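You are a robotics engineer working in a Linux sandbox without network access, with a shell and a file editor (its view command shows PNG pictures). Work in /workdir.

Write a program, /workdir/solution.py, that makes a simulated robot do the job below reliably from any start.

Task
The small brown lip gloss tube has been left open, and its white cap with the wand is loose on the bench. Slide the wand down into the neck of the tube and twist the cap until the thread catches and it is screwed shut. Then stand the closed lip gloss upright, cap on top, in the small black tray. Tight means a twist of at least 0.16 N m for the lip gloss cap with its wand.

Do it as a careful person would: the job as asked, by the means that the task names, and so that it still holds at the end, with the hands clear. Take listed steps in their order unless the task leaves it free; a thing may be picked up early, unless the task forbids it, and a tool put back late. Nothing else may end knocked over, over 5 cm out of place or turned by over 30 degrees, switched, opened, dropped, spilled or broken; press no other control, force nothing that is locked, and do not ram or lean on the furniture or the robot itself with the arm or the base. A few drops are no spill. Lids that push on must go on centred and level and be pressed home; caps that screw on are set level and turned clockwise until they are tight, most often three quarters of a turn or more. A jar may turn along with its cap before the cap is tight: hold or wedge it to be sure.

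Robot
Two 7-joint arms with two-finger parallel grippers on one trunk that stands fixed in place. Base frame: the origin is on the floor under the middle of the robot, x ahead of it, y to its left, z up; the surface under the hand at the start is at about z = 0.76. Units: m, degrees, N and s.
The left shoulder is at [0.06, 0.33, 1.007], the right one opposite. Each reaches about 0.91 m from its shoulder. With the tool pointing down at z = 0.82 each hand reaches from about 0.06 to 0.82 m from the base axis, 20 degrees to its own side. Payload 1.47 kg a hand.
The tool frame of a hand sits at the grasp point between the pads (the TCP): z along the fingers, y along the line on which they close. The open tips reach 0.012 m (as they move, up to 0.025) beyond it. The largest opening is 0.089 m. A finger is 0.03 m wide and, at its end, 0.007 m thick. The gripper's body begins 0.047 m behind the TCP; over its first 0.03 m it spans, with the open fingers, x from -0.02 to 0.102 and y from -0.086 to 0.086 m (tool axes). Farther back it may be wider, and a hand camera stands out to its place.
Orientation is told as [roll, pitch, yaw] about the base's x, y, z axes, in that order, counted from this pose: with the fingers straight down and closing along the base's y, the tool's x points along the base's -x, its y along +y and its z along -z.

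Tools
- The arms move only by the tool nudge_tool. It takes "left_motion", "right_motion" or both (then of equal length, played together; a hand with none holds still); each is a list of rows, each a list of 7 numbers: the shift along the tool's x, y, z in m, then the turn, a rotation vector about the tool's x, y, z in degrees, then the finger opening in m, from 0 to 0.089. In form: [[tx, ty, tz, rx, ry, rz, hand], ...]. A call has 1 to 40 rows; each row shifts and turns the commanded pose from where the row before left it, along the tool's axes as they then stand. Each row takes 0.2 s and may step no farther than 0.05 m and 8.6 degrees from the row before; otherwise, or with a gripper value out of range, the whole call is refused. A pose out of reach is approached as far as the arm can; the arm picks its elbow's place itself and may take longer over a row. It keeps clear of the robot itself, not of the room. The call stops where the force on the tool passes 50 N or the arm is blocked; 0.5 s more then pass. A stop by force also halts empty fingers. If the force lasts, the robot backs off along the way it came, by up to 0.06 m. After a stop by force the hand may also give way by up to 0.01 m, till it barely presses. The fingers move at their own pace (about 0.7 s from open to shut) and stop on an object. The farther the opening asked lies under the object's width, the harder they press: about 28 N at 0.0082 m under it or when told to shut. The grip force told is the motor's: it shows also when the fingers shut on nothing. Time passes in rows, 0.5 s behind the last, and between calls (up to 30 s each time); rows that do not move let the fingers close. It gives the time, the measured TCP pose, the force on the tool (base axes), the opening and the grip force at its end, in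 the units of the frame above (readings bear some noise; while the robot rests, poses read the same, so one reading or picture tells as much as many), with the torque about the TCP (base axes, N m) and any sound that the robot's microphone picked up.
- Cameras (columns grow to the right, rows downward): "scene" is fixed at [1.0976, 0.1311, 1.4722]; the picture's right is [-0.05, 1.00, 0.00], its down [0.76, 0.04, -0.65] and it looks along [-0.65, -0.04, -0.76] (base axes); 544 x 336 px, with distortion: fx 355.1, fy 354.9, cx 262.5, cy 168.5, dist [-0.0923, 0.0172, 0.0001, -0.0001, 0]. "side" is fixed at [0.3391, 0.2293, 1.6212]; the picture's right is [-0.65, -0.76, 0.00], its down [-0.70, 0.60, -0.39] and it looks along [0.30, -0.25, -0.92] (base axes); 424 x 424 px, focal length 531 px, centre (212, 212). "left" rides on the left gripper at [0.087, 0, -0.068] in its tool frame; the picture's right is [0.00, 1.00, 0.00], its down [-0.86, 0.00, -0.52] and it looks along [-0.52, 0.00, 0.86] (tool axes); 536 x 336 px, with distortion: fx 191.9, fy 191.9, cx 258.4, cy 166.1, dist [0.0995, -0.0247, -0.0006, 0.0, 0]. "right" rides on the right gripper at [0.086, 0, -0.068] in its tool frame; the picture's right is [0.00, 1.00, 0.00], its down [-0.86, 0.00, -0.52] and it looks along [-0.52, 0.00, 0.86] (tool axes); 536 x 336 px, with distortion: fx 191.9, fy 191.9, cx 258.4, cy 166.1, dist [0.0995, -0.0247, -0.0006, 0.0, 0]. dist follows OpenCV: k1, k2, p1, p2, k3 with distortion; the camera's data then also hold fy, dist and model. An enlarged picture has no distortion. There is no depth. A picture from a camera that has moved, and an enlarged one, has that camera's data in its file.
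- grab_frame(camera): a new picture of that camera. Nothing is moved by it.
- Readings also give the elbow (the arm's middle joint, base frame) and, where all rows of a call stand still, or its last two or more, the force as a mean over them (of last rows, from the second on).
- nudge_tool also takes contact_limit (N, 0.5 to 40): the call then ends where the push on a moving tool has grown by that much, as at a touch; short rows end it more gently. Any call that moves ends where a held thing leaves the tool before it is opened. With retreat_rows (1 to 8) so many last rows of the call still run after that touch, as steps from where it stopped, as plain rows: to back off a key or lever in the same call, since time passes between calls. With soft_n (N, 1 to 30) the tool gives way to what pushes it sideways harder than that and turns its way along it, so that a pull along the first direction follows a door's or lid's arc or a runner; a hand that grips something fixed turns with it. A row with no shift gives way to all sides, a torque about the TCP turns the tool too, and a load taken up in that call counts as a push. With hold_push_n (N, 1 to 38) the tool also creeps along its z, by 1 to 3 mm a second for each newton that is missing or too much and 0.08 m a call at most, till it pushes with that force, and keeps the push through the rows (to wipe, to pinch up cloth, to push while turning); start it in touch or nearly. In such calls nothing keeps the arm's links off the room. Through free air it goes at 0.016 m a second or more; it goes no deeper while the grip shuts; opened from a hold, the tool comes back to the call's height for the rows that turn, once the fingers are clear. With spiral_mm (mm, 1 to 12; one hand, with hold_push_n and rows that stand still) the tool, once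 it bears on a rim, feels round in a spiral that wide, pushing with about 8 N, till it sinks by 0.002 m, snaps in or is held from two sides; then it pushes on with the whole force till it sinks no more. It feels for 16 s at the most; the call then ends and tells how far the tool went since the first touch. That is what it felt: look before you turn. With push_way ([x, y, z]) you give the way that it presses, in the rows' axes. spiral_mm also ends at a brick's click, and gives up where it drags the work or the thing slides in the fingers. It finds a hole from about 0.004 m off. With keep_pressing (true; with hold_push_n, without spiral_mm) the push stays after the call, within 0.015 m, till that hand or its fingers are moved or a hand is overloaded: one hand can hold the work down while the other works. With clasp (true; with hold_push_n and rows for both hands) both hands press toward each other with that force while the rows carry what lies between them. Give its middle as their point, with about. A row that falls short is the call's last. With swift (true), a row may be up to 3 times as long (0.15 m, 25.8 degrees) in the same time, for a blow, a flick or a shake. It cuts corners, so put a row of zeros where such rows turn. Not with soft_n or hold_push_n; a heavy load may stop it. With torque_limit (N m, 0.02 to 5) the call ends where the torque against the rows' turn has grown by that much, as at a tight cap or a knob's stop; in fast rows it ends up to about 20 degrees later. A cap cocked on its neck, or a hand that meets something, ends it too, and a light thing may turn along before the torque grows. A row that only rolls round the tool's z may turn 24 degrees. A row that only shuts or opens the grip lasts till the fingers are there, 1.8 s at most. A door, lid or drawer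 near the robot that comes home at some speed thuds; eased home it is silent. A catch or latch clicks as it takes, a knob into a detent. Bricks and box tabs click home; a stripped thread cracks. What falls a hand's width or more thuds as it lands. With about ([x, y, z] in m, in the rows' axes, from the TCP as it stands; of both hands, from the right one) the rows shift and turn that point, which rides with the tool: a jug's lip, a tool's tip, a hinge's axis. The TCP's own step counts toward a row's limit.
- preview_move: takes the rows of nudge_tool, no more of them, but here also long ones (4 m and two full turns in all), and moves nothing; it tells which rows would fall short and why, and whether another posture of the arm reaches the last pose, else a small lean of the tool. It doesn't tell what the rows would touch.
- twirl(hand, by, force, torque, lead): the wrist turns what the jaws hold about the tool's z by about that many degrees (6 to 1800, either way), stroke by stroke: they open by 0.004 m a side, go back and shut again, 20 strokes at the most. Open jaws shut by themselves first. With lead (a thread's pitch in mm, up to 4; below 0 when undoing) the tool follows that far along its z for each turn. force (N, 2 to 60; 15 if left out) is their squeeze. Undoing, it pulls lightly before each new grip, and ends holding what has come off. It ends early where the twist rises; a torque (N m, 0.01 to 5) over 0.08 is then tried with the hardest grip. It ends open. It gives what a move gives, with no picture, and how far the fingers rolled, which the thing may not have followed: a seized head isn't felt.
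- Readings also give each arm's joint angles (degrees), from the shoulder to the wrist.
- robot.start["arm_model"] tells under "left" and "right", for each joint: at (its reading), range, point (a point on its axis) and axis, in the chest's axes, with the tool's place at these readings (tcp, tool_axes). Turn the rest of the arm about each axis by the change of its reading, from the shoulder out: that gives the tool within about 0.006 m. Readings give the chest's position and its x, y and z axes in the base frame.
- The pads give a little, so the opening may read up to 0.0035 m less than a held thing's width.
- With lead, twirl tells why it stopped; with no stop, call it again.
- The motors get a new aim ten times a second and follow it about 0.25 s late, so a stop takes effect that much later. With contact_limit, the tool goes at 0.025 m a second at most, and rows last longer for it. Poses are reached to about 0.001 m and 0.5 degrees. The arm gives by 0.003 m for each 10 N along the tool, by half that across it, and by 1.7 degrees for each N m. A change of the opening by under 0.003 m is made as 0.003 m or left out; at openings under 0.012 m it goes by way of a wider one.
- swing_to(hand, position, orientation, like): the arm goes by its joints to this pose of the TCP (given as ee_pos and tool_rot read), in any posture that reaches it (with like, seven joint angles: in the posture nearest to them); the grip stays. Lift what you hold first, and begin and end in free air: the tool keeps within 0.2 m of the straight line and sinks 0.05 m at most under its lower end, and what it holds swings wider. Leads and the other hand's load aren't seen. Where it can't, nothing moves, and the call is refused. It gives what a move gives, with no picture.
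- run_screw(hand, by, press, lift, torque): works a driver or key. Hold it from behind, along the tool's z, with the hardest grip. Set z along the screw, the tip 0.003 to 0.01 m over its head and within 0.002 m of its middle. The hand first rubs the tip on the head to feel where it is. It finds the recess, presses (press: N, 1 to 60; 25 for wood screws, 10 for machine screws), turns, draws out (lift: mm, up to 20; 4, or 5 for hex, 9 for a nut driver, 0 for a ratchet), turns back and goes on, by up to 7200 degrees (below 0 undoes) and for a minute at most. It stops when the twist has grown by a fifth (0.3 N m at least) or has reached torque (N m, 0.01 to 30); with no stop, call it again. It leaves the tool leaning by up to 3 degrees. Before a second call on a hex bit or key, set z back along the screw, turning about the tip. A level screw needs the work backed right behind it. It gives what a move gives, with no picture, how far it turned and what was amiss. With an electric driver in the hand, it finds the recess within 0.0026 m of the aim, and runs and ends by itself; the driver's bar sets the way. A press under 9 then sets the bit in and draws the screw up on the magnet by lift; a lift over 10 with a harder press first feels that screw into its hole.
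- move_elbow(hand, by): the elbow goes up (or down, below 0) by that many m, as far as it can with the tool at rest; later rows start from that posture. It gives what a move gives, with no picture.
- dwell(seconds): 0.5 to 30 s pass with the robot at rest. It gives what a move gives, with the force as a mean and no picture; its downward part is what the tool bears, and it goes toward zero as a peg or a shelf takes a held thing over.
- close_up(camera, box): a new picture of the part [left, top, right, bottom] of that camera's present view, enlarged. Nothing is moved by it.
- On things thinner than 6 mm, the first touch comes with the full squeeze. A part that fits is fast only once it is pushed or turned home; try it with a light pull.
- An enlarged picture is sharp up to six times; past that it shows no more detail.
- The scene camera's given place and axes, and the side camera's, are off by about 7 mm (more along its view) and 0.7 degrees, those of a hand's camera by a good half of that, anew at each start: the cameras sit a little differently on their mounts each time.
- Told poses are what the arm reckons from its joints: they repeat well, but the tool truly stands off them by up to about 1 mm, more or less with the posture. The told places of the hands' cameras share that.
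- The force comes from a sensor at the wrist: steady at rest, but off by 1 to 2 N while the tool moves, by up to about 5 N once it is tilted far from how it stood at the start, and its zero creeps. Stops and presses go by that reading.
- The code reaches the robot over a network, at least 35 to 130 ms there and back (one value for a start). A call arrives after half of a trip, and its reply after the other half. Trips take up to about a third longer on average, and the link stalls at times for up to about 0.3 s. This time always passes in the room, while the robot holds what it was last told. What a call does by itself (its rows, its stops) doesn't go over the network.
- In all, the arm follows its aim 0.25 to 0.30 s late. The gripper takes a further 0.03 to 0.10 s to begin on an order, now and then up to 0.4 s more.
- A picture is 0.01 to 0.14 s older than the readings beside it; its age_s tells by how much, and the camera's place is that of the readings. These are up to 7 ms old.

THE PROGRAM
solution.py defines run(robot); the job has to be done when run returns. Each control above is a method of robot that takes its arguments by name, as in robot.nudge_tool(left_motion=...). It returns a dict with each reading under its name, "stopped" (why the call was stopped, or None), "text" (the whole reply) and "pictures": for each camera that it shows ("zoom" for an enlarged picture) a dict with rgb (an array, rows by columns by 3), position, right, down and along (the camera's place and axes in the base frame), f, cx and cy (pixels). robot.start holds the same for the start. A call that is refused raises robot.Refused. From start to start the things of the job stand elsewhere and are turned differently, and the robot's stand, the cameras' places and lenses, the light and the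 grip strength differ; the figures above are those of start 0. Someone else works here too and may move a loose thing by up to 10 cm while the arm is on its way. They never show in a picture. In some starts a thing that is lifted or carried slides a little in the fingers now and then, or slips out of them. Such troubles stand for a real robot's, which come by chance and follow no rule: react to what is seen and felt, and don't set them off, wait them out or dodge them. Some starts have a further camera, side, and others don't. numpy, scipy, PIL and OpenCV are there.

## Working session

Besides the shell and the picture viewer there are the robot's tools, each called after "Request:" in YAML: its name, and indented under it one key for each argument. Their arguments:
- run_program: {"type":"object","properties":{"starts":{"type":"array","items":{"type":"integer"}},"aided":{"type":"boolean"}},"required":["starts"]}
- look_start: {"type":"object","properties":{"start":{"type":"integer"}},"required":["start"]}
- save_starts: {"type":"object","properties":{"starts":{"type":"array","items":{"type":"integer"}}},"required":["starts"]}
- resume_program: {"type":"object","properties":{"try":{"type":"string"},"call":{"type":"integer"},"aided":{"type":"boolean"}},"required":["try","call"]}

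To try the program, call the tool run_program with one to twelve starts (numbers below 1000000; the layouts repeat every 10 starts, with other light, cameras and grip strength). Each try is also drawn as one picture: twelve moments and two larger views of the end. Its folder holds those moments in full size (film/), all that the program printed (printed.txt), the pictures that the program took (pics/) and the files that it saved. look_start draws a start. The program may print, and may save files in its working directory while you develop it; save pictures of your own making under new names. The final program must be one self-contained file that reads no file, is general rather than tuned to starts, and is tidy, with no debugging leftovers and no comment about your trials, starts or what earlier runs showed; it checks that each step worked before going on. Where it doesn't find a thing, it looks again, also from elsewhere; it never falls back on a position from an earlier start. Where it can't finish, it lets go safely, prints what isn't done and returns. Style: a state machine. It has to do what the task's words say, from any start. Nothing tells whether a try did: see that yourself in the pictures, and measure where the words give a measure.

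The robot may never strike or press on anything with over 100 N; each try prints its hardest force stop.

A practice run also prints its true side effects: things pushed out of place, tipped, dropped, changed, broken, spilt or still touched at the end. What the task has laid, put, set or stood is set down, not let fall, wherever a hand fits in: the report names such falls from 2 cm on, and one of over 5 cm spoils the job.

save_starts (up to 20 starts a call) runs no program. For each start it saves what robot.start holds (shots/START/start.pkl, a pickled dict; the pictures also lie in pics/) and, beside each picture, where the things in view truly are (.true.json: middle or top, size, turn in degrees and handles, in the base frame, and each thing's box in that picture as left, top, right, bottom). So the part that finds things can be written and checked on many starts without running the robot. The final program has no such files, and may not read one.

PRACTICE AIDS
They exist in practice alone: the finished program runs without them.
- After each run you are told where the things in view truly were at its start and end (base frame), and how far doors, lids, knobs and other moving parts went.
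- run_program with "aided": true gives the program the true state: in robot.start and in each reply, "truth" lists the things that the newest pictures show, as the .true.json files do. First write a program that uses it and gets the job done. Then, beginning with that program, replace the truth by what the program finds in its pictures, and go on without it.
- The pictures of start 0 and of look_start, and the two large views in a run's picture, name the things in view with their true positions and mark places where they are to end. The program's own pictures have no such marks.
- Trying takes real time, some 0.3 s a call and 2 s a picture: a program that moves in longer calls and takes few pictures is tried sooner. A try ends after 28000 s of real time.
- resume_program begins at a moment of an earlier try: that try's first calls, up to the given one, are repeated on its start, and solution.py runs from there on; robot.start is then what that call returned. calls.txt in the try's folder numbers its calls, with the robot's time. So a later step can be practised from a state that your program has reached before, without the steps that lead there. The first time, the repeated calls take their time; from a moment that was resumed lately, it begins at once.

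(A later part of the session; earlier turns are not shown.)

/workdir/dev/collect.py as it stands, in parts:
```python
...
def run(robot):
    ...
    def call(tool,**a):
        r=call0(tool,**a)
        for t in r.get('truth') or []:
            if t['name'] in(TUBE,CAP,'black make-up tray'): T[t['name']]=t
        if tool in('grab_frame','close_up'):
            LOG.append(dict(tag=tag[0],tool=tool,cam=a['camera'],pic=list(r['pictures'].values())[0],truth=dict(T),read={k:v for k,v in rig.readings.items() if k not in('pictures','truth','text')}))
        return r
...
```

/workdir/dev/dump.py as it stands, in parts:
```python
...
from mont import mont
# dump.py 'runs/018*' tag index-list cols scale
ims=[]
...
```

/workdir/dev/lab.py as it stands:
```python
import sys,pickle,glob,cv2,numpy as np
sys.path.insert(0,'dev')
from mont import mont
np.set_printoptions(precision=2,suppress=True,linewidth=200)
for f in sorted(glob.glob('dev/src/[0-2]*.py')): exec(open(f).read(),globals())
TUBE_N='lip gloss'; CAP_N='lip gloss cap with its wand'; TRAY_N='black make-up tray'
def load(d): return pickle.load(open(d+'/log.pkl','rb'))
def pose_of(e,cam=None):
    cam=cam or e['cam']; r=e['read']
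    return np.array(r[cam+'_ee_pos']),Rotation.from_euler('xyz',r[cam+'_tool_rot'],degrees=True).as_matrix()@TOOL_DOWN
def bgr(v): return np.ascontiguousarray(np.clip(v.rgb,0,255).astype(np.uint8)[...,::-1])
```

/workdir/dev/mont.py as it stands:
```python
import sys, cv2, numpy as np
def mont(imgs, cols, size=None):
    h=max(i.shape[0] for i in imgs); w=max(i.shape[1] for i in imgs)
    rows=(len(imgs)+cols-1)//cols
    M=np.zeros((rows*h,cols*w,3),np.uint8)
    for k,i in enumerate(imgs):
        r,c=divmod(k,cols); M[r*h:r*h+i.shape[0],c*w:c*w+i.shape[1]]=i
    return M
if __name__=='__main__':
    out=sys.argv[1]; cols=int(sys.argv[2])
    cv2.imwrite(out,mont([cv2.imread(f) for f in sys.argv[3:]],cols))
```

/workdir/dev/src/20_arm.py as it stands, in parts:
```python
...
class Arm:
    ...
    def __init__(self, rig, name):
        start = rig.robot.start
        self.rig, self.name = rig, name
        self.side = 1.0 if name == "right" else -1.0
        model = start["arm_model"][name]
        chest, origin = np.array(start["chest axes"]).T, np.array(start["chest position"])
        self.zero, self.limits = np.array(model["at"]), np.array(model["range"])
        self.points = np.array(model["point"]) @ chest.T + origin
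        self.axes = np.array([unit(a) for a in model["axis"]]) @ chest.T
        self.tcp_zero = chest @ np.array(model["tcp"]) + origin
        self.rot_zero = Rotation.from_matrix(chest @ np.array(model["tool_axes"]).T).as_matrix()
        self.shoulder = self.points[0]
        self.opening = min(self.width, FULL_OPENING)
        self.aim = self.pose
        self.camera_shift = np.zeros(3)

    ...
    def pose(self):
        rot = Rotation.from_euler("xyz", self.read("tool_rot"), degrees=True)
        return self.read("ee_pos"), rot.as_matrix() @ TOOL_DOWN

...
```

View /workdir/dev/m.png

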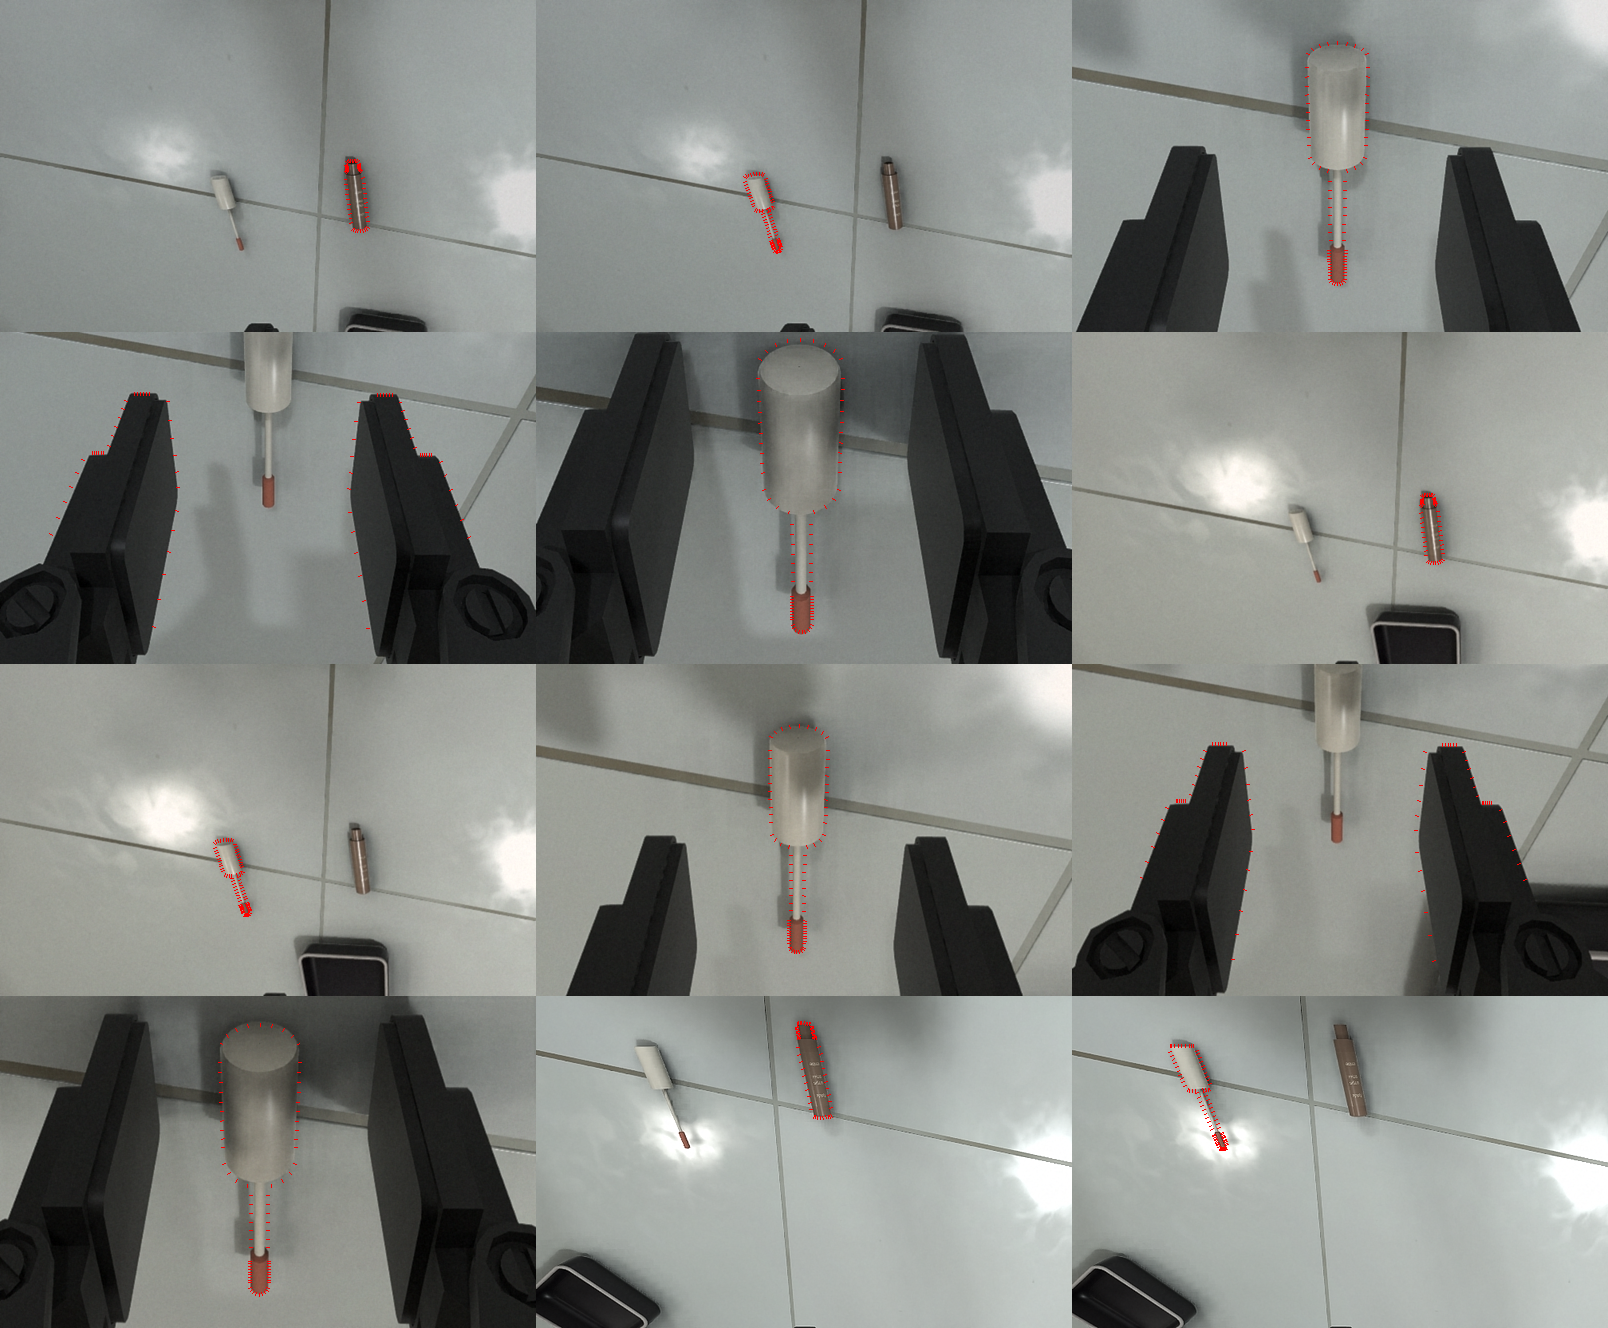

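```bash
cd /workdir && cat > dev/src/00_head.py <<'EOF'
"""Close the lip gloss and stand it upright in the black tray.

One hand (the holder) takes the tube and turns it upright. The other (the
capper) takes the cap, slides the wand into the neck, lets go, comes back from
above and screws the cap tight. It then takes the closed lip gloss over and
sets it down in the tray. Each state checks its result and names the next one.
"""
import itertools
import warnings
from collections import namedtuple

import cv2
import numpy as np
from scipy.spatial.transform import Rotation

UP = np.array([0.0, 0.0, 1.0])
TOOL_DOWN = np.diag([-1.0, 1.0, -1.0])
BENCH = 0.76
PICK_OPENING = 0.04


class Trouble(Exception):
    """A step did not work; the message says which and how."""


# ---------------------------------------------------------------- geometry

def unit(v):
    v = np.asarray(v, float)
    return v / np.linalg.norm(v)


def spin(degrees):
    """Rotation matrix of a rotation vector given in degrees."""
    return cv2.Rodrigues(np.radians(np.asarray(degrees, float)))[0]


def spin_of(matrix):
    """Rotation vector, in degrees, of a rotation matrix."""
    return np.degrees(Rotation.from_matrix(matrix).as_rotvec())


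def angle_between(a, b):
    return float(np.degrees(np.arctan2(np.linalg.norm(np.cross(a, b)), np.dot(a, b))))


def spin_onto(a, b):
    """The smallest rotation that takes direction a to direction b."""
    axis = np.cross(a, b)
    return spin(axis / max(np.linalg.norm(axis), 1e-12) * angle_between(a, b))


def level(azimuth):
    return np.array([np.cos(np.radians(azimuth)), np.sin(np.radians(azimuth)), 0.0])


def azimuth_of(v):
    return float(np.degrees(np.arctan2(v[1], v[0])))


def wrap(degrees):
    return (degrees + 180.0) % 360.0 - 180.0


def apart(a, b):
    """Level distance between two points."""
    return float(np.linalg.norm((a - b)[:2]))


def at_height(point, height):
    return np.array([point[0], point[1], height])


def pointing(azimuth, dip):
    """Tool axes: fingers toward azimuth, dip degrees under level, camera on top."""
    z = level(azimuth) * np.cos(np.radians(dip)) - UP * np.sin(np.radians(dip))
    y = level(azimuth - 90.0)
    return np.stack([np.cross(y, z), y, z], axis=1)


def box_around(middle, half):
    return middle + np.array(list(itertools.product((-1, 1), repeat=3))) * half


class Rod(namedtuple("Rod", "foot up")):
    """The place of a long round thing: its lower end and its direction."""

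    def at(self, height):
        return self.foot + height * self.up

    def seen_from(self, pose):
        return Rod(pose[1].T @ (self.foot - pose[0]), pose[1].T @ self.up)

    def carried_by(self, pose):
        return Rod(pose[0] + pose[1] @ self.foot, pose[1] @ self.up)


# ------------------------------------------------------------------ shapes

# A round part: its ends and radius, the colour measure that shows it and the least contrast it has.
Part = namedtuple("Part", "low high radius measure contrast")

RADIUS, SHOULDER, MOUTH = 0.0068, 0.0515, 0.0605
WAND_LENGTH, CAP_LENGTH = 0.0725, 0.0275
BODY = Part(0.0, SHOULDER, 0.0066, "warm", 0.12)
NECK = Part(SHOULDER, MOUTH, 0.0043, "warm", 0.12)
TIP = Part(0.0, 0.011, 0.002, "red", 0.15)
STEM = Part(0.011, WAND_LENGTH - CAP_LENGTH, 0.0013, "warm", 0.03)
CAP = Part(WAND_LENGTH - CAP_LENGTH, WAND_LENGTH, RADIUS, "warm", 0.04)
CAP_ON = CAP._replace(low=SHOULDER, high=SHOULDER + CAP_LENGTH)
SHAPES = {"tube": (BODY, NECK), "wand": (TIP, CAP), "gloss": (BODY, CAP_ON)}

TRAY_HALF, TRAY_FLOOR, TRAY_RIM = 0.046, BENCH + 0.003, BENCH + 0.024

# Straight pieces of a finger's outline at the pick opening, in mm: tool x, y from the pad's face, tool z.
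FINGER = np.array([[[15, 10.7, -12], [15, 10.7, 3.4]], [[15, 9.9, 4.9], [15, 7.8, 4.9]],
                   [[15, 7.2, 7], [15, 7.2, 20]], [[15, 6.2, 21.9], [15, 3.2, 21.9]],
                   [[13, 0, 22.5], [-12, 0, 22.5]], [[-14.9, 0, 18], [-14.9, 0, -8]]]) / 1000


EOF
cat > dev/src/10_view.py <<'EOF'
# ------------------------------------------------------------------ vision

def sample(image, pixels):
    """The image at these (column, row) places; NaN outside it."""
    flat = np.asarray(pixels, np.float32).reshape(-1, pixels.shape[-2], 2)
    values = [cv2.remap(image, flat[i:i + 30000], None, cv2.INTER_LINEAR, borderValue=np.nan)
              for i in range(0, len(flat), 30000)]
    return np.concatenate(values).reshape(pixels.shape[:-1])


class View:
    """A picture, where its camera stood, and measures of its colours that ignore the light's strength."""

    def __init__(self, picture, shift):
        self.rgb = np.asarray(picture["rgb"], np.float32)
        self.size = np.array(self.rgb.shape[1::-1], float)
        self.origin = np.asarray(picture["position"], float) + shift
        self.axes = np.array([picture["right"], picture["down"], picture["along"]], float)
        self.focal = np.array([picture["f"], picture.get("fy", picture["f"])], float)
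        self.centre = np.array([picture["cx"], picture["cy"]], float)
        self.dist = np.asarray(picture.get("dist", np.zeros(5)), float)
        red, green, blue = cv2.split(cv2.GaussianBlur(np.log(self.rgb + 12.0), (0, 0), 1.0))
        brightness = cv2.GaussianBlur(self.rgb.mean(axis=2), (0, 0), 0.7)
        self.measures = {"red": red - green, "warm": red - blue, "dark": -brightness / np.percentile(brightness, 75)}

    def depth(self, points):
        return (np.asarray(points) - self.origin) @ self.axes[2]

    def scale(self, point):
        """Pixels to the metre at this point."""
        return self.focal[0] / max(self.depth(point), 0.01)

    def project(self, points):
        local = (np.asarray(points) - self.origin) @ self.axes.T
        depth = np.maximum(local[..., 2], 1e-3)
        x, y = local[..., 0] / depth, local[..., 1] / depth
        k1, k2, p1, p2, k3 = self.dist
        r2 = np.minimum(x * x + y * y, 2.5)
        gain = 1 + r2 * (k1 + r2 * (k2 + r2 * k3))
        bent = [x * gain + 2 * p1 * x * y + p2 * (r2 + 2 * x * x), y * gain + 2 * p2 * x * y + p1 * (r2 + 2 * y * y)]
        return np.stack(bent, axis=-1) * self.focal + self.centre

    def read(self, measure, points):
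        return sample(self.measures[measure], self.project(points))


# Points of an outline in a picture, with their outward directions, and how that part is told from its surroundings.
Edge = namedtuple("Edge", "pixels normals seen scale measure contrast")


def normals_of(tangents):
    return tangents[:, ::-1] * [-1, 1] / (np.linalg.norm(tangents, axis=1, keepdims=True) + 1e-12)


def rod_edges(view, parts, rod, lowest=0.0):
    """The outline of each round part above the lowest height, less what meets another part."""
    across = unit(np.cross(rod.up, view.origin - rod.foot))
    frame = np.array([across, np.cross(across, rod.up), rod.up])
    eye = frame @ (view.origin - rod.foot)
    arc = np.radians(np.linspace(20, 160, 8))
    edges = []
    for part in parts:
        heights = np.linspace(max(part.low, lowest), part.high, 12)[1:-1]
        points = [np.c_[np.full(10, side * part.radius), np.zeros(10), heights] for side in (1, -1)]
        tangents = [np.tile(UP, (20, 1))]
        for height, turned_away in ((part.high, eye[2] < part.high), (part.low, eye[2] > part.low)):
            side = 1 if turned_away else -1
            points.append(np.c_[part.radius * np.cos(arc), side * part.radius * np.sin(arc), np.full(8, height)])
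            tangents.append(np.c_[-np.sin(arc), side * np.cos(arc), np.zeros(8)])
        points, tangents = np.vstack(points), np.vstack(tangents)
        pixels = view.project(rod.foot + points @ frame)
        normals = normals_of(view.project(rod.foot + (points + 1e-4 * tangents) @ frame) - pixels)
        normals *= np.sign(((pixels - pixels.mean(axis=0)) * normals).sum(axis=1))[:, None]
        seen, rays = points[:, 2] >= lowest, points - eye
        for other in parts:
            if other is not part:
                ends = np.sort((np.array([[other.low - 5e-4], [other.high + 5e-4]]) - eye[2]) / (rays[:, 2] + 1e-9), axis=0)
                nearest = np.clip(-(rays[:, :2] @ eye[:2]) / (rays[:, :2] ** 2).sum(axis=1), *ends)
                seen &= np.linalg.norm(eye[:2] + nearest[:, None] * rays[:, :2], axis=1) > other.radius + 5e-4
        edges.append(Edge(pixels, normals, seen, view.scale(rod.at(part.high)), part.measure, part.contrast))
    return edges


def finger_edges(view, pose, width):
    edges = []
    for side in (1, -1):
        ends = (FINGER + [0, width / 2, 0]) * [1, side, 1]
        pixels = view.project(pose[0] + np.linspace(ends[:, 0], ends[:, 1], 6, axis=1) @ pose[1].T)
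        normals = np.repeat(side * normals_of(pixels[:, -1] - pixels[:, 0]), 6, axis=0)
        edges.append(Edge(pixels.reshape(-1, 2), normals, np.ones(len(normals), bool), view.scale(pose[0]), "dark", 0.2))
    return edges


def fall_across(view, edge, pixels, gap):
    """By how much the edge's measure falls from just inside these places to just outside."""
    image, normals = view.measures[edge.measure], gap * edge.normals
    return sample(image, pixels - normals) - sample(image, pixels + normals)


def nearest_edge(view, edge, reach):
    """For each outline point: how far outward the picture's edge lies (m), and whether there is one."""
    count = int(max(3, reach * edge.scale))
    places = edge.pixels + np.arange(-count, count + 1)[:, None, None] * edge.normals
    falls = np.nan_to_num(fall_across(view, edge, places, max(1.0, 0.0003 * edge.scale)))
    best, each = np.clip(falls.argmax(axis=0), 1, 2 * count - 1), np.arange(falls.shape[1])
    before, peak, after = falls[best - 1, each], falls[best, each], falls[best + 1, each]
    offsets = best - count + np.clip((before - after) / np.minimum(2 * (before - 2 * peak + after), -1e-9), -1, 1)
    strength = fall_across(view, edge, edge.pixels + offsets[:, None] * edge.normals, max(2.5, 0.0007 * edge.scale))
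    return offsets / edge.scale, edge.seen & (np.nan_to_num(strength) > edge.contrast)


def fit(views, outline, spans, grain=0.0012):
    """Find the lengths, each within about its span, that put outline(view, lengths) on the pictures' edges.

    Also returns, by view and part, the share of the outline that then lies on an edge.
    """
    spans = np.asarray(spans, float)

    def traced(lengths):
        for view in views:
            moved = [outline(view, lengths + step) for step in 1e-5 * np.eye(len(spans))]
            for k, edge in enumerate(outline(view, lengths)):
                yield view, edge, np.stack([other[k].pixels - edge.pixels for other in moved]) / 1e-5

    trials = np.array(list(itertools.product(*(grain * np.arange(-n, n + 1) for n in (spans / grain).astype(int)))))
    scores = -0.05 * np.abs(trials / spans).sum(axis=1)
    for view, edge, slopes in traced(np.zeros(len(spans))):
        falls = fall_across(view, edge, edge.pixels + np.tensordot(trials, slopes, 1), max(1.5, grain * edge.scale))
        scores += np.clip(np.nan_to_num(falls) / (2.5 * edge.contrast), -1, 1) @ edge.seen / max(edge.seen.sum(), 1)
    lengths = trials[scores.argmax()]
    for reach in (0.002, 0.0012, 0.0008, 0.0008):
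        rows, offsets = [np.diag(0.0006 / spans)], [-0.0006 * lengths / spans]
        for view, edge, slopes in traced(lengths):
            offset, found = nearest_edge(view, edge, reach)
            weight = found / np.sqrt(1 + (offset / max(reach / 2.5, 1 / edge.scale)) ** 2)
            rows.append(weight[:, None] * (slopes * edge.normals).sum(axis=2).T / edge.scale)
            offsets.append(weight * offset)
        lengths = lengths + np.linalg.lstsq(np.vstack(rows), np.concatenate(offsets), rcond=None)[0]
    shares = []
    for view in views:
        for edge in outline(view, lengths):
            offset, found = nearest_edge(view, edge, 0.0015)
            shares.append((found & (np.abs(offset) < max(0.0008, 1.5 / edge.scale))).sum() / max(edge.seen.sum(), 1))
    return lengths, np.reshape(shares, (len(views), -1))


def fit_rod(views, parts, guess, free, spans, lowest=0.0):
    """Refine a rod's place. The spans: along it, then the shift and the lean in the free direction, then across that.

    A lean counts by how far it moves the end of the part in view.
    """
    middle, half = (lowest + parts[-1].high) / 2, (parts[-1].high - lowest) / 2
    bound = unit(np.cross(guess.up, free))
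    free = np.cross(bound, guess.up)

    def placed(lengths):
        up = unit(half * guess.up + lengths[2] * free + lengths[4] * bound)
        return Rod(guess.at(middle + lengths[0]) + lengths[1] * free + lengths[3] * bound - middle * up, up)

    lengths, shares = fit(views, lambda view, lengths: rod_edges(view, parts, placed(lengths), lowest), spans)
    return placed(lengths), shares


def fit_lying(view, name, guess, span):
    """A thing that lies on the bench near the guess, with the share of its outline that was seen."""
    rod, shares = fit_rod([view], SHAPES[name], guess, np.cross(UP, guess.up), [span, span, span, 1e-5, 1e-5])
    return rod, shares.min()


def patches(view, measure, height, excess):
    """Patches in which a measure stands out from the bench, laid out at this height: middle, sides and direction."""
    pitch, corner = 0.0015, np.array([0.25, -0.55])
    plane = corner + pitch * np.stack(np.mgrid[:480, :734], axis=-1)
    values = view.read(measure, np.dstack([plane, np.full(plane.shape[:2], height)]))
    if np.isfinite(values).sum() < 100:
        return
    mask = (np.nan_to_num(values - np.nanmedian(values)) > excess).astype(np.uint8)
    if measure == "dark":
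        mask = cv2.morphologyEx(mask, cv2.MORPH_CLOSE, np.ones((5, 5), np.uint8))
    for contour in cv2.findContours(mask, cv2.RETR_LIST, cv2.CHAIN_APPROX_SIMPLE)[0]:
        middle, sides, angle = cv2.minAreaRect(np.ascontiguousarray(contour[:, 0, ::-1]))
        yield (at_height(corner + pitch * np.array(middle), height), pitch * (np.sort(sides) + 1),
               level(angle if sides[0] >= sides[1] else angle + 90.0))


def find_lying(view, name):
    """The best match in this picture for a thing that lies on the bench, or None."""
    guesses = []
    for middle, (width, length), along in patches(view, "red", BENCH + RADIUS, 0.2 if name == "wand" else 0.11):
        if name == "wand" and 0.004 < length < 0.02 and width < 0.01:
            ways = np.array([level(azimuth) for azimuth in range(0, 360, 3)])
            caps = middle + ways[:, None] * (np.linspace(CAP.low + 0.003, CAP.high - 0.003, 8)[:, None] - TIP.high / 2)
            warmth = [np.nan_to_num(view.read("warm", caps + offset * np.cross(UP, ways)[:, None]))
                      for offset in (-0.011, -0.004, 0.004, 0.011)]
            gain = np.minimum(warmth[1] - warmth[0], warmth[2] - warmth[3])
            up = ways[np.clip(gain, -0.1, 0.1).mean(axis=1).argmax()]
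            guesses.append(Rod(middle - TIP.high / 2 * up, up))
        elif name != "wand" and 0.04 < length < 0.08 and 0.008 < width < 0.022:
            half = (MOUTH if name == "tube" else SHOULDER) / 2
            guesses += [Rod(middle - half * up, up) for up in (along, -along)]
    matches = [fit_lying(view, name, guess, 0.005) for guess in guesses]
    rod, share = max(matches, key=lambda match: match[1], default=(None, 0.0))
    return rod if share > 0.6 else None


def find_tray(view):
    """The middle of the black tray's floor, if this picture shows the whole tray."""
    for middle, (width, length), along in patches(view, "dark", (BENCH + TRAY_RIM) / 2, 0.45):
        if 1.7 * TRAY_HALF < width and length < 2.7 * TRAY_HALF and length < 1.3 * width:
            ways = np.array([level(azimuth_of(along) + azimuth) for azimuth in range(0, 360, 10)])
            inside = view.read("dark", middle + 0.6 * TRAY_HALF * ways)
            around = view.read("dark", middle + (0.6 * length + 0.015) * ways)
            if np.isfinite(around).mean() > 0.8 and np.mean(np.median(inside) - around > 0.35) > 0.7:
                return at_height(middle, TRAY_FLOOR)
    return None


EOF
cat > /tmp/a.py <<'EOF'
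exec(open('dev/lab.py').read())
import time
keys,C=pickle.load(open('dev/cams.pkl','rb'))
def calib(e):
    v=View(e['pic'],np.zeros(3)); p,r=pose_of(e); w=e['read'][e['cam']+'_width']
    return fit([v],lambda view,s: finger_edges(view,(p-r@s,r),w),[0.015,0.006,0.015],0.0015)
SH={}
for d in sorted(glob.glob('runs/018*'))+['runs/017_start1','runs/017_start3']:
    log=load(d)
    for e in log:
        if e['tag']=='f40':
            t=time.time(); s,sh=calib(e); SH.setdefault((d,e['cam']),s)
            print(d,e['cam'],s*1000,sh.ravel(),C[keys.index((d,e['cam']))] if (d,e['cam']) in keys else '',round(time.time()-t,2))
pickle.dump(SH,open('dev/shifts.pkl','wb'))
for d in sorted(glob.glob('runs/018*'))+['runs/017_start1','runs/017_start3']:
    log=load(d); t0=[e for e in log if e['tag']=='survey'][-1]['truth']
    for k,e in enumerate(log):
        if e['tag'] not in('survey','hover_loss','hover_wand','low_loss','low_wand'): continue
        if e['tag']!='survey' and e['tool']!='close_up': continue
        v=View(e['pic'],pose_of(e)[1]@SH[(d,e['cam'])] if (d,e['cam']) in SH else np.zeros(3)); out=''
        t=time.time()
        for name,n,half in(('tube',TUBE_N,MOUTH/2),('wand',CAP_N,WAND_LENGTH/2),('gloss',TUBE_N,0.03)):
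            r=find_lying(v,name); T=e['truth'].get(n,t0[n])
            if r: out+=f" {name} {(r.at(half)-T['centre'])[:2]*1000} {wrap(azimuth_of(r.up)-T['yaw']+90):.1f} ({fit_lying(v,name,r,0.002)[1]:.2f})"
        tr=find_tray(v)
        if tr is not None: out+=f" tray {((tr-t0[TRAY_N]['top'])[:2]*1000).round()}"
        print(d[-7:],k,e['tag'],e['cam'],e['tool'][:4],out)
EOF
time python3 /tmp/a.py > /tmp/o.txt; head -22 /tmp/o.txt; tail -n +23 /tmp/o.txt | cut -c1-150 | grep -v "_start3 \|start22\|start25"
```

```text
runs/018_start20 left [-4.94  0.86  3.08] [1. 1.] [-5.33  1.37  2.92  0.37  0.32 -0.08] 0.04
runs/018_start22 left [2.55 1.01 0.06] [0.89 1.  ] [ 3.91  1.15 -0.2   0.16 -0.49 -0.25] 0.04
runs/018_start24 left [-1.16  0.55  2.32] [1.   0.97] [-1.63  0.31  2.14 -0.29  0.36  0.1 ] 0.03
runs/018_start24 right [-1.84 -1.1   0.31] [1. 1.] [-1.95 -0.63  0.49  0.43  0.12 -0.08] 0.03
runs/018_start25 left [-6.21 -0.64  4.25] [1. 1.] [-6.92 -1.2   4.52 -0.05  0.23 -0.25] 0.03
runs/018_start25 right [-3.    2.9   0.02] [1. 1.] [-3.18  2.27  1.56 -0.61 -0.31 -0.06] 0.03
runs/018_start26 left [ 9.43  1.47 -8.73] [1.   0.97] [10.96  2.32 -7.79 -0.17 -0.88  0.37] 0.03
runs/018_start26 right [2.98 0.41 4.99] [0.97 0.97] [ 3.57  0.27  6.19 -0.04 -0.54 -0.05] 0.03
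runs/018_start27 right [ 3.19  0.98 -5.39] [1. 1.] [ 3.77  0.55 -4.8  -0.36 -0.52 -0.01] 0.03
runs/018_start27 left [-0.88 -0.75 -1.24] [1. 1.] [ 0.95 -1.06 -1.    0.01 -0.85  0.08] 0.03
runs/018_start28 left [ 2.36  1.67 -0.21] [0.97 1.  ] [ 2.69  1.32  0.    0.03 -0.24 -0.26] 0.03
runs/018_start29 right [-2.53  0.92  7.86] [0.94 0.97] [-3.93  1.4   5.78  0.03  1.31  0.27] 0.03
runs/018_start29 left [-1.43 -0.23 -1.49] [1.   0.97] [-1.11  0.48 -0.95 -0.4   0.17  0.66] 0.03
runs/018_start3 left [-2.6   2.71  6.36] [0.97 0.97] [-3.35  2.84  6.52 -0.09  0.28 -0.05] 0.03
runs/018_start3 left [-2.49  3.58  6.48] [0.97 0.97] [-3.35  2.84  6.52 -0.09  0.28 -0.05] 0.03
runs/018_start3 right [2.77 3.97 3.31] [0.97 0.94] [ 2.07  3.64  2.8  -0.49  0.39  0.24] 0.03
runs/017_start1 left [-2.6   3.6   6.18] [0.97 0.72]  0.03
runs/017_start1 right [ 0.65 -1.98  1.94] [1.   0.97]  0.03
runs/017_start3 left [-2.65  3.07  6.45] [0.94 0.94]  0.03
runs/017_start3 right [2.5  3.9  2.98] [0.97 0.97]  0.03
start20 0 survey left grab  tube [0.52 0.9 ] 0.3 (1.00) wand [0.39 1.69] -0.5 (0.94)
start20 1 survey left clos  tube [1.27 1.06] 0.1 (1.00) wand [1.08 1.75] -0.4 (0.86)
start20 3 survey right grab  tube [ 0.69 -4.03] 1.6 (0.79) wand [-0.02 -3.41] -0.5 (0.69) tray [ 1. -2.]
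start20 4 survey right clos  tube [ 1.46 -3.92] 0.9 (1.00) wand [ 0.42 -3.31] -0.0 (0.69)
start20 6 survey scene grab  tube [-0.54 -1.75] 0.6 (0.97) tray [-1. -3.]
start20 7 survey scene clos  tube [-1.16 -1.09] 0.4 (1.00) wand [-1.9  -1.98] -0.1 (1.00) tray [-1. -2.]
start20 15 hover_wand left clos  wand [1.03 0.13] -0.0 (0.89)
start20 18 low_wand left clos  wand [ 1.57 -0.27] -0.1 (0.89)
start24 0 survey left grab  tube [ 1.37 -1.79] 0.0 (0.94) wand [ 1.64 -2.49] 0.1 (0.81)
start24 1 survey left clos  tube [ 1.63 -1.51] 0.0 (0.96) wand [ 2.07 -2.26] -0.0 (0.86)
start24 3 survey right grab  tube [0.97 3.54] 0.4 (0.93) wand [0.15 1.81] -0.0 (0.81) tray [ 2. -0.]
start24 4 survey right clos  tube [0.99 3.86] 0.2 (0.96) wand [0.9  2.26] -0.1 (0.78)
start24 6 survey scene grab  tube [ 10.46 -14.43] 179.9 (0.81)
start24 7 survey scene clos  tube [ 11.22 -14.58] 1.9 (1.00) wand [  9.87 -12.09] 0.6 (0.86)
start24 9 hover_loss left clos  tube [ 0.72 -0.18] 0.3 (0.97)
start24 12 low_loss left clos  tube [ 0.71 -0.07] 0.3 (0.81)
start24 18 hover_wand right clos  wand [0.97 0.46] -0.2 (0.86)
start24 21 low_wand right clos  wand [ 0.96 -0.09] -0.2 (0.89)
start26 0 survey left grab  tube [-2.66 -1.55] 0.6 (0.97) wand [-2.13 -1.15] 0.2 (0.89) tray [-1. -2.]
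start26 1 survey left clos  tube [-2.58 -1.34] 0.5 (1.00) wand [-1.8  -0.94] 0.3 (0.86) tray [-0.  1.]
start26 3 survey right grab  tube [2.69 0.14] 1.0 (0.88) wand [ 2.22 -0.22] 0.2 (0.83) tray [ 5. -1.]
start26 4 survey right clos  tube [2.85 0.2 ] 0.9 (0.96) wand [2.48 0.06] 0.0 (0.92) tray [ 5. -1.]
start26 6 survey scene grab  tube [-2.53 -4.32] -179.5 (0.91) tray [ 4. -1.]
start26 7 survey scene clos  tube [-2.06 -4.23] 0.7 (1.00) wand [-1.25 -2.91] 1.0 (1.00) tray [ 5. -1.]
start26 9 hover_loss left clos  tube [-0.54 -0.8 ] 0.4 (0.94)
start26 12 low_loss left clos  tube [ 0.09 -0.7 ] 0.3 (0.69)
start26 18 hover_wand right clos  wand [1.42 0.1 ] -0.2 (0.86)
start26 21 low_wand right clos  wand [ 0.9  -0.12] -0.2 (0.83)
start27 0 survey left grab  tube [-2.55 -0.06] -0.1 (0.94) wand [-2.83  0.75] -0.0 (0.89)
start27 1 survey left clos  tube [-2.31  0.23] 0.1 (0.94) wand [-2.47  0.79] 0.2 (0.83)
start27 3 survey right grab  tube [-1.9  -3.68] -0.8 (0.86) wand [-2.23 -2.28] -0.3 (0.72) tray [-1. -3.]
start27 4 survey right clos  tube [-1.89 -3.13] 0.4 (0.66) wand [-1.93 -1.88] -0.0 (0.83)
start27 6 survey scene grab  tube [10.2  -1.91] -1.0 (1.00) tray [11. -6.]
start27 7 survey scene clos  tube [10.58 -2.23] 0.1 (1.00) wand [ 9.94 -1.8 ] -0.5 (0.89) tray [12. -6.]
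start27 9 hover_loss right clos  tube [-0.67 -0.47] 0.2 (0.91)
start27 12 low_loss right clos  tube [-0.59 -0.2 ] 0.2 (0.78)
start27 18 hover_wand left clos  wand [-0.85  0.72] -0.1 (0.89)
start27 21 low_wand left clos  wand [-1.4   0.57] -0.1 (0.75)
start28 0 survey left grab  tube [-1.45 -0.24] -0.8 (0.97) wand [-2.61  0.4 ] -0.3 (0.75) tray [-2. -3.]
start28 1 survey left clos  tube [-1.34 -0.02] -0.5 (0.96) wand [-1.88  0.46] -0.3 (0.86) tray [-2. -3.]
start28 3 survey right grab  tube [-0.27  4.85] 0.3 (0.85) tray [-1.  5.]
start28 4 survey right clos  tube [0.18 5.06] -0.1 (0.96) wand [-0.36  4.43] -0.2 (0.89)
start28 6 survey scene grab  tube [-1.8   8.19] 0.0 (0.94) tray [-3.  5.]
start28 7 survey scene clos  tube [-1.98  8.92] -0.2 (0.91) wand [-2.85 10.94] -0.4 (0.92) tray [-3.  6.]
start28 15 hover_wand left clos  wand [-0.21  0.13] -0.4 (0.89)
start28 18 low_wand left clos  wand [-0.73 -0.27] -0.4 (0.89)
start29 0 survey left grab  tube [ 2.91 -2.56] 0.8 (1.00) wand [ 5.15 -3.46] 0.5 (0.94) tray [ 1. -3.]
start29 1 survey left clos  tube [ 3.17 -2.38] 0.6 (1.00) wand [ 5.68 -3.27] 0.6 (0.86)
start29 3 survey right grab  tube [-0.22  2.21] 1.0 (0.62)
start29 4 survey right clos  tube [0.28 2.5 ] 1.1 (0.78) wand [0.48 0.86] 0.8 (0.89)
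start29 6 survey scene grab  tube [0.76 2.68] -0.3 (0.75) tray [-1.  1.]
start29 7 survey scene clos  tube [-0.58  3.57] 0.2 (0.75) wand [-1.83  3.45] 0.6 (0.97) tray [-1.  2.]
start29 9 hover_loss right clos  tube [ 0.02 -0.01] 0.4 (0.88)
start29 12 low_loss right clos  tube [ 0.05 -0.14] 0.3 (0.87)
start29 18 hover_wand left clos  wand [ 2.45 -0.32] 0.7 (0.89)
start29 21 low_wand left clos  wand [ 2.08 -0.12] 0.7 (0.89)
_start1 0 survey left grab  tube [-0.5  -1.87] 0.0 (0.97) wand [-0.41 -2.2 ] 0.1 (0.81) tray [ 2. -1.]
_start1 1 survey left clos  tube [-0.25 -1.69] -0.1 (1.00) wand [ 0.06 -2.16] -0.0 (0.81) tray [ 1. -1.]
_start1 2 survey left clos  tube [ 0.01 -1.73] -0.1 (1.00) wand [ 0.07 -2.14] -0.2 (0.86)
_start1 5 survey right grab  tube [-2.85 -3.84] 0.8 (0.88) tray [-2. -3.]
_start1 6 survey right clos  tube [-2.14 -3.51] 0.7 (0.96) wand [-1.36 -2.51] 0.2 (0.81)
_start1 7 survey right clos  tube [-2.1  -3.63] 0.7 (0.96) wand [-1.45 -2.68] 0.3 (0.83)
_start1 10 survey scene grab  tube [-18.14  14.15] -0.9 (1.00) tray [-12.  11.]
_start1 11 survey scene clos  tube [-17.32  14.18] -0.7 (1.00) wand [-16.94  11.2 ] -0.6 (0.89) tray [-12.  11.]
_start1 13 hover_loss right clos  tube [-0.42 -0.84] 0.5 (1.00)
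_start1 15 low_loss right clos  tube [-0.81 -0.61] 0.5 (0.84)
_start1 19 hover_wand left clos  wand [ 0.36 -0.57] -0.0 (0.89)
_start1 21 low_wand left clos  wand [-0.06 -0.19] -0.1 (0.89)
real	0m43.465s
user	0m39.553s
sys	0m4.855s
```

```bash
cd /workdir && cat >> dev/lab.py <<'EOF'
def draw(v,edges,im=None):
    im=bgr(v) if im is None else im
    for ed in edges:
        o,f=nearest_edge(v,ed,0.0015)
        for p,q,s,ok in zip(ed.pixels,ed.normals,ed.seen,f&(np.abs(o)<max(0.0008,1.5/ed.scale))):
            if s: cv2.line(im,tuple(p.round().astype(int)),tuple((p+q*4).round().astype(int)),(0,255,0) if ok else (0,0,255))
    return im
EOF
cat > /tmp/a.py <<'EOF'
exec(open('dev/lab.py').read())
SH=pickle.load(open('dev/shifts.pkl','rb')); ims=[]
for d in ['runs/018_start%d'%s for s in(3,24,25,26,27,29)]+['runs/017_start1']:
    log=load(d); es=[e for e in log if e['tag']=='stage2']
    H,C=es[0]['cam'],es[3]['cam']; T=es[-1]['truth']
    for pair in((1,4),(2,5)):
        vs=[View(es[k]['pic'],pose_of(es[k])[1]@SH[(d,es[k]['cam'])]) for k in pair]
        ph,pc=pose_of(es[-1],H),pose_of(es[-1],C)
        g=Rod(np.array([-0.02,0,0.019]),np.array([1.,0,0])).carried_by(ph)
        tube,s1=fit_rod(vs,SHAPES['tube'],g,ph[1][:,2],[0.008,0.008,0.003,0.001,0.0002],lowest=0.037)
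        g=Rod(np.array([-0.062,0,0.019]),np.array([1.,0,0])).carried_by(pc)
        wand,s2=fit_rod(vs,(TIP,),g,pc[1][:,2],[0.008,0.012,0.0011,0.001,0.0001])
        a,b=tube.seen_from(ph),wand.seen_from(pc)
        print(d[-7:],H,'tube',a.at(0.03)*1000,np.degrees(a.up[1:]),s1.ravel(),'err',(tube.at(MOUTH/2)-T[TUBE_N]['centre'])*1000,T[TUBE_N]['tilt'])
        print('         wand',b.at(0)*1000,np.degrees(b.up[1:]),s2.ravel(),'err',(wand.at(WAND_LENGTH/2)-T[CAP_N]['centre'])*1000,T[CAP_N]['tilt'],'tip-mouth',(wand.foot-tube.at(MOUTH))*1000)
        if pair[0]==1:
          for v in vs: ims.append(cv2.resize(draw(v,rod_edges(v,SHAPES['tube'],tube,0.037)+rod_edges(v,(TIP,),wand))[:,140:400],None,fx=1,fy=1))
cv2.imwrite('dev/m.png',mont(ims,6))
EOF
python3 /tmp/a.py
```

```text
_start3 left tube [ 7.24 -0.01 20.36] [0.17 8.29] [1.   1.   0.68 0.67] err [-1.5   0.7  -2.31] 4
         wand [-64.28  -0.04  18.37] [ 0.01 -1.26] [0.58 0.89] err [-0.55 -0.12 -2.59] 0 tip-mouth [-4.11  2.41 18.55]
_start3 left tube [ 7.38  0.16 20.6 ] [0.11 7.72] [0.67 1.   0.68 0.83] err [-1.5   0.41 -2.17] 4
         wand [-64.12   0.04  18.18] [ 0.02 -3.87] [0.81 0.89] err [-1.66 -1.58 -2.49] 0 tip-mouth [-4.02  2.24 18.53]
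start24 left tube [10.89 -0.98 20.05] [ 0.31 -1.14] [0.5  1.   0.21 0.5 ] err [ 1.76 -0.21  0.84] 0
         wand [-62.27  -0.43  19.77] [-0.01  2.7 ] [0.75 0.89] err [1.98 2.03 0.84] 0 tip-mouth [-0.39  1.54 17.55]
start24 left tube [11.15 -0.89 19.27] [0.29 0.67] [0.88 1.   0.17 0.5 ] err [1.24 0.36 1.1 ] 0
         wand [-62.26  -0.37  19.68] [0.01 0.55] [0.78 0.89] err [1.1  0.88 0.89] 0 tip-mouth [-0.44  1.63 17.29]
start25 left tube [ 6.07  1.8  23.44] [ 0.04 -5.49] [0.95 0.61 0.25 0.25] err [ 0.36 -4.01 -3.78] 0
         wand [-60.78   0.64  17.21] [ 0.06 -5.72] [0.69 0.92] err [-2.56 -4.68  0.31] 0 tip-mouth [-0.81 -0.29 22.91]
start25 left tube [ 8.07  1.77 23.11] [ 0.32 -4.58] [0.95 1.   0.33 0.38] err [ 0.2  -3.73 -1.79] 0
         wand [-62.56   0.68  16.59] [ 0.06 -0.32] [0.53 0.72] err [-0.71 -2.57 -1.29] 0 tip-mouth [-1.16 -0.6  19.09]
start26 left tube [10.08 -0.39 18.07] [-0.17  1.55] [0.96 1.   0.77 1.  ] err [-0.66  0.78 -0.37] 0
         wand [-61.52   0.04  19.41] [ 0.08 -1.18] [0.61 0.89] err [0.21 0.07 0.16] 0 tip-mouth [ 0.74 -1.6  18.05]
start26 left tube [10.22 -0.22 18.57] [-0.08  1.01] [0.67 1.   0.77 1.  ] err [-0.52  0.28 -0.23] 0
         wand [-61.68   0.16  19.2 ] [0.09 1.07] [0.83 0.89] err [1.09 0.92 0.  ] 0 tip-mouth [ 0.75 -1.54 17.75]
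start27 right tube [ 7.58 -1.07 22.38] [ 0.04 -2.61] [1.   1.   0.79 1.  ] err [ 0.65  3.07 -2.17] 0
         wand [-62.71  -1.28  18.38] [0.07 1.3 ] [0.81 0.89] err [ 0.62  2.61 -2.37] 0 tip-mouth [ 0.25  0.33 18.34]
start27 right tube [ 7.87 -0.97 21.59] [-0.28 -0.54] [0.88 1.   0.67 1.  ] err [ 0.29  2.38 -1.88] 0
         wand [-62.69  -1.2   18.29] [0.05 1.23] [0.83 0.89] err [ 0.48  2.67 -2.34] 0 tip-mouth [-0.    0.05 18.04]
start29 right tube [10.37  0.66 18.73] [-0.53  0.42] [0.86 1.   0.92 1.  ] err [ 0.07 -1.66 -0.24] 0
         wand [-62.08   0.85  18.15] [-0.01  1.99] [0.86 0.89] err [ 0.09 -0.16  0.65] 0 tip-mouth [-2.8   0.08 18.41]
start29 right tube [10.78  0.54 18.39] [-0.21  1.23] [0.59 1.   0.88 0.25] err [-0.23 -1.87  0.18] 0
         wand [-62.54   0.91  18.4 ] [-0.02  0.71] [0.78 0.89] err [-0.32  0.23  0.21] 0 tip-mouth [-2.78 -0.19 17.54]
_start1 right tube [11.68  1.08 18.21] [-0.28  0.14] [1.   1.   1.   0.38] err [-0.17 -2.6   0.53] 0
         wand [-62.49   1.58  21.19] [-0.01  0.71] [0.94 0.78] err [-0.26 -2.43  0.55] 0 tip-mouth [-0.31 -0.64  9.52]
_start1 right tube [11.85  1.16 18.2 ] [-0.21  0.31] [0.83 1.   0.86 0.25] err [-0.11 -2.66  0.7 ] 0
         wand [-62.61   1.61  21.31] [0.   0.51] [0.89 0.78] err [-0.29 -2.45  0.44] 0 tip-mouth [-0.38 -0.74  9.24]
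```

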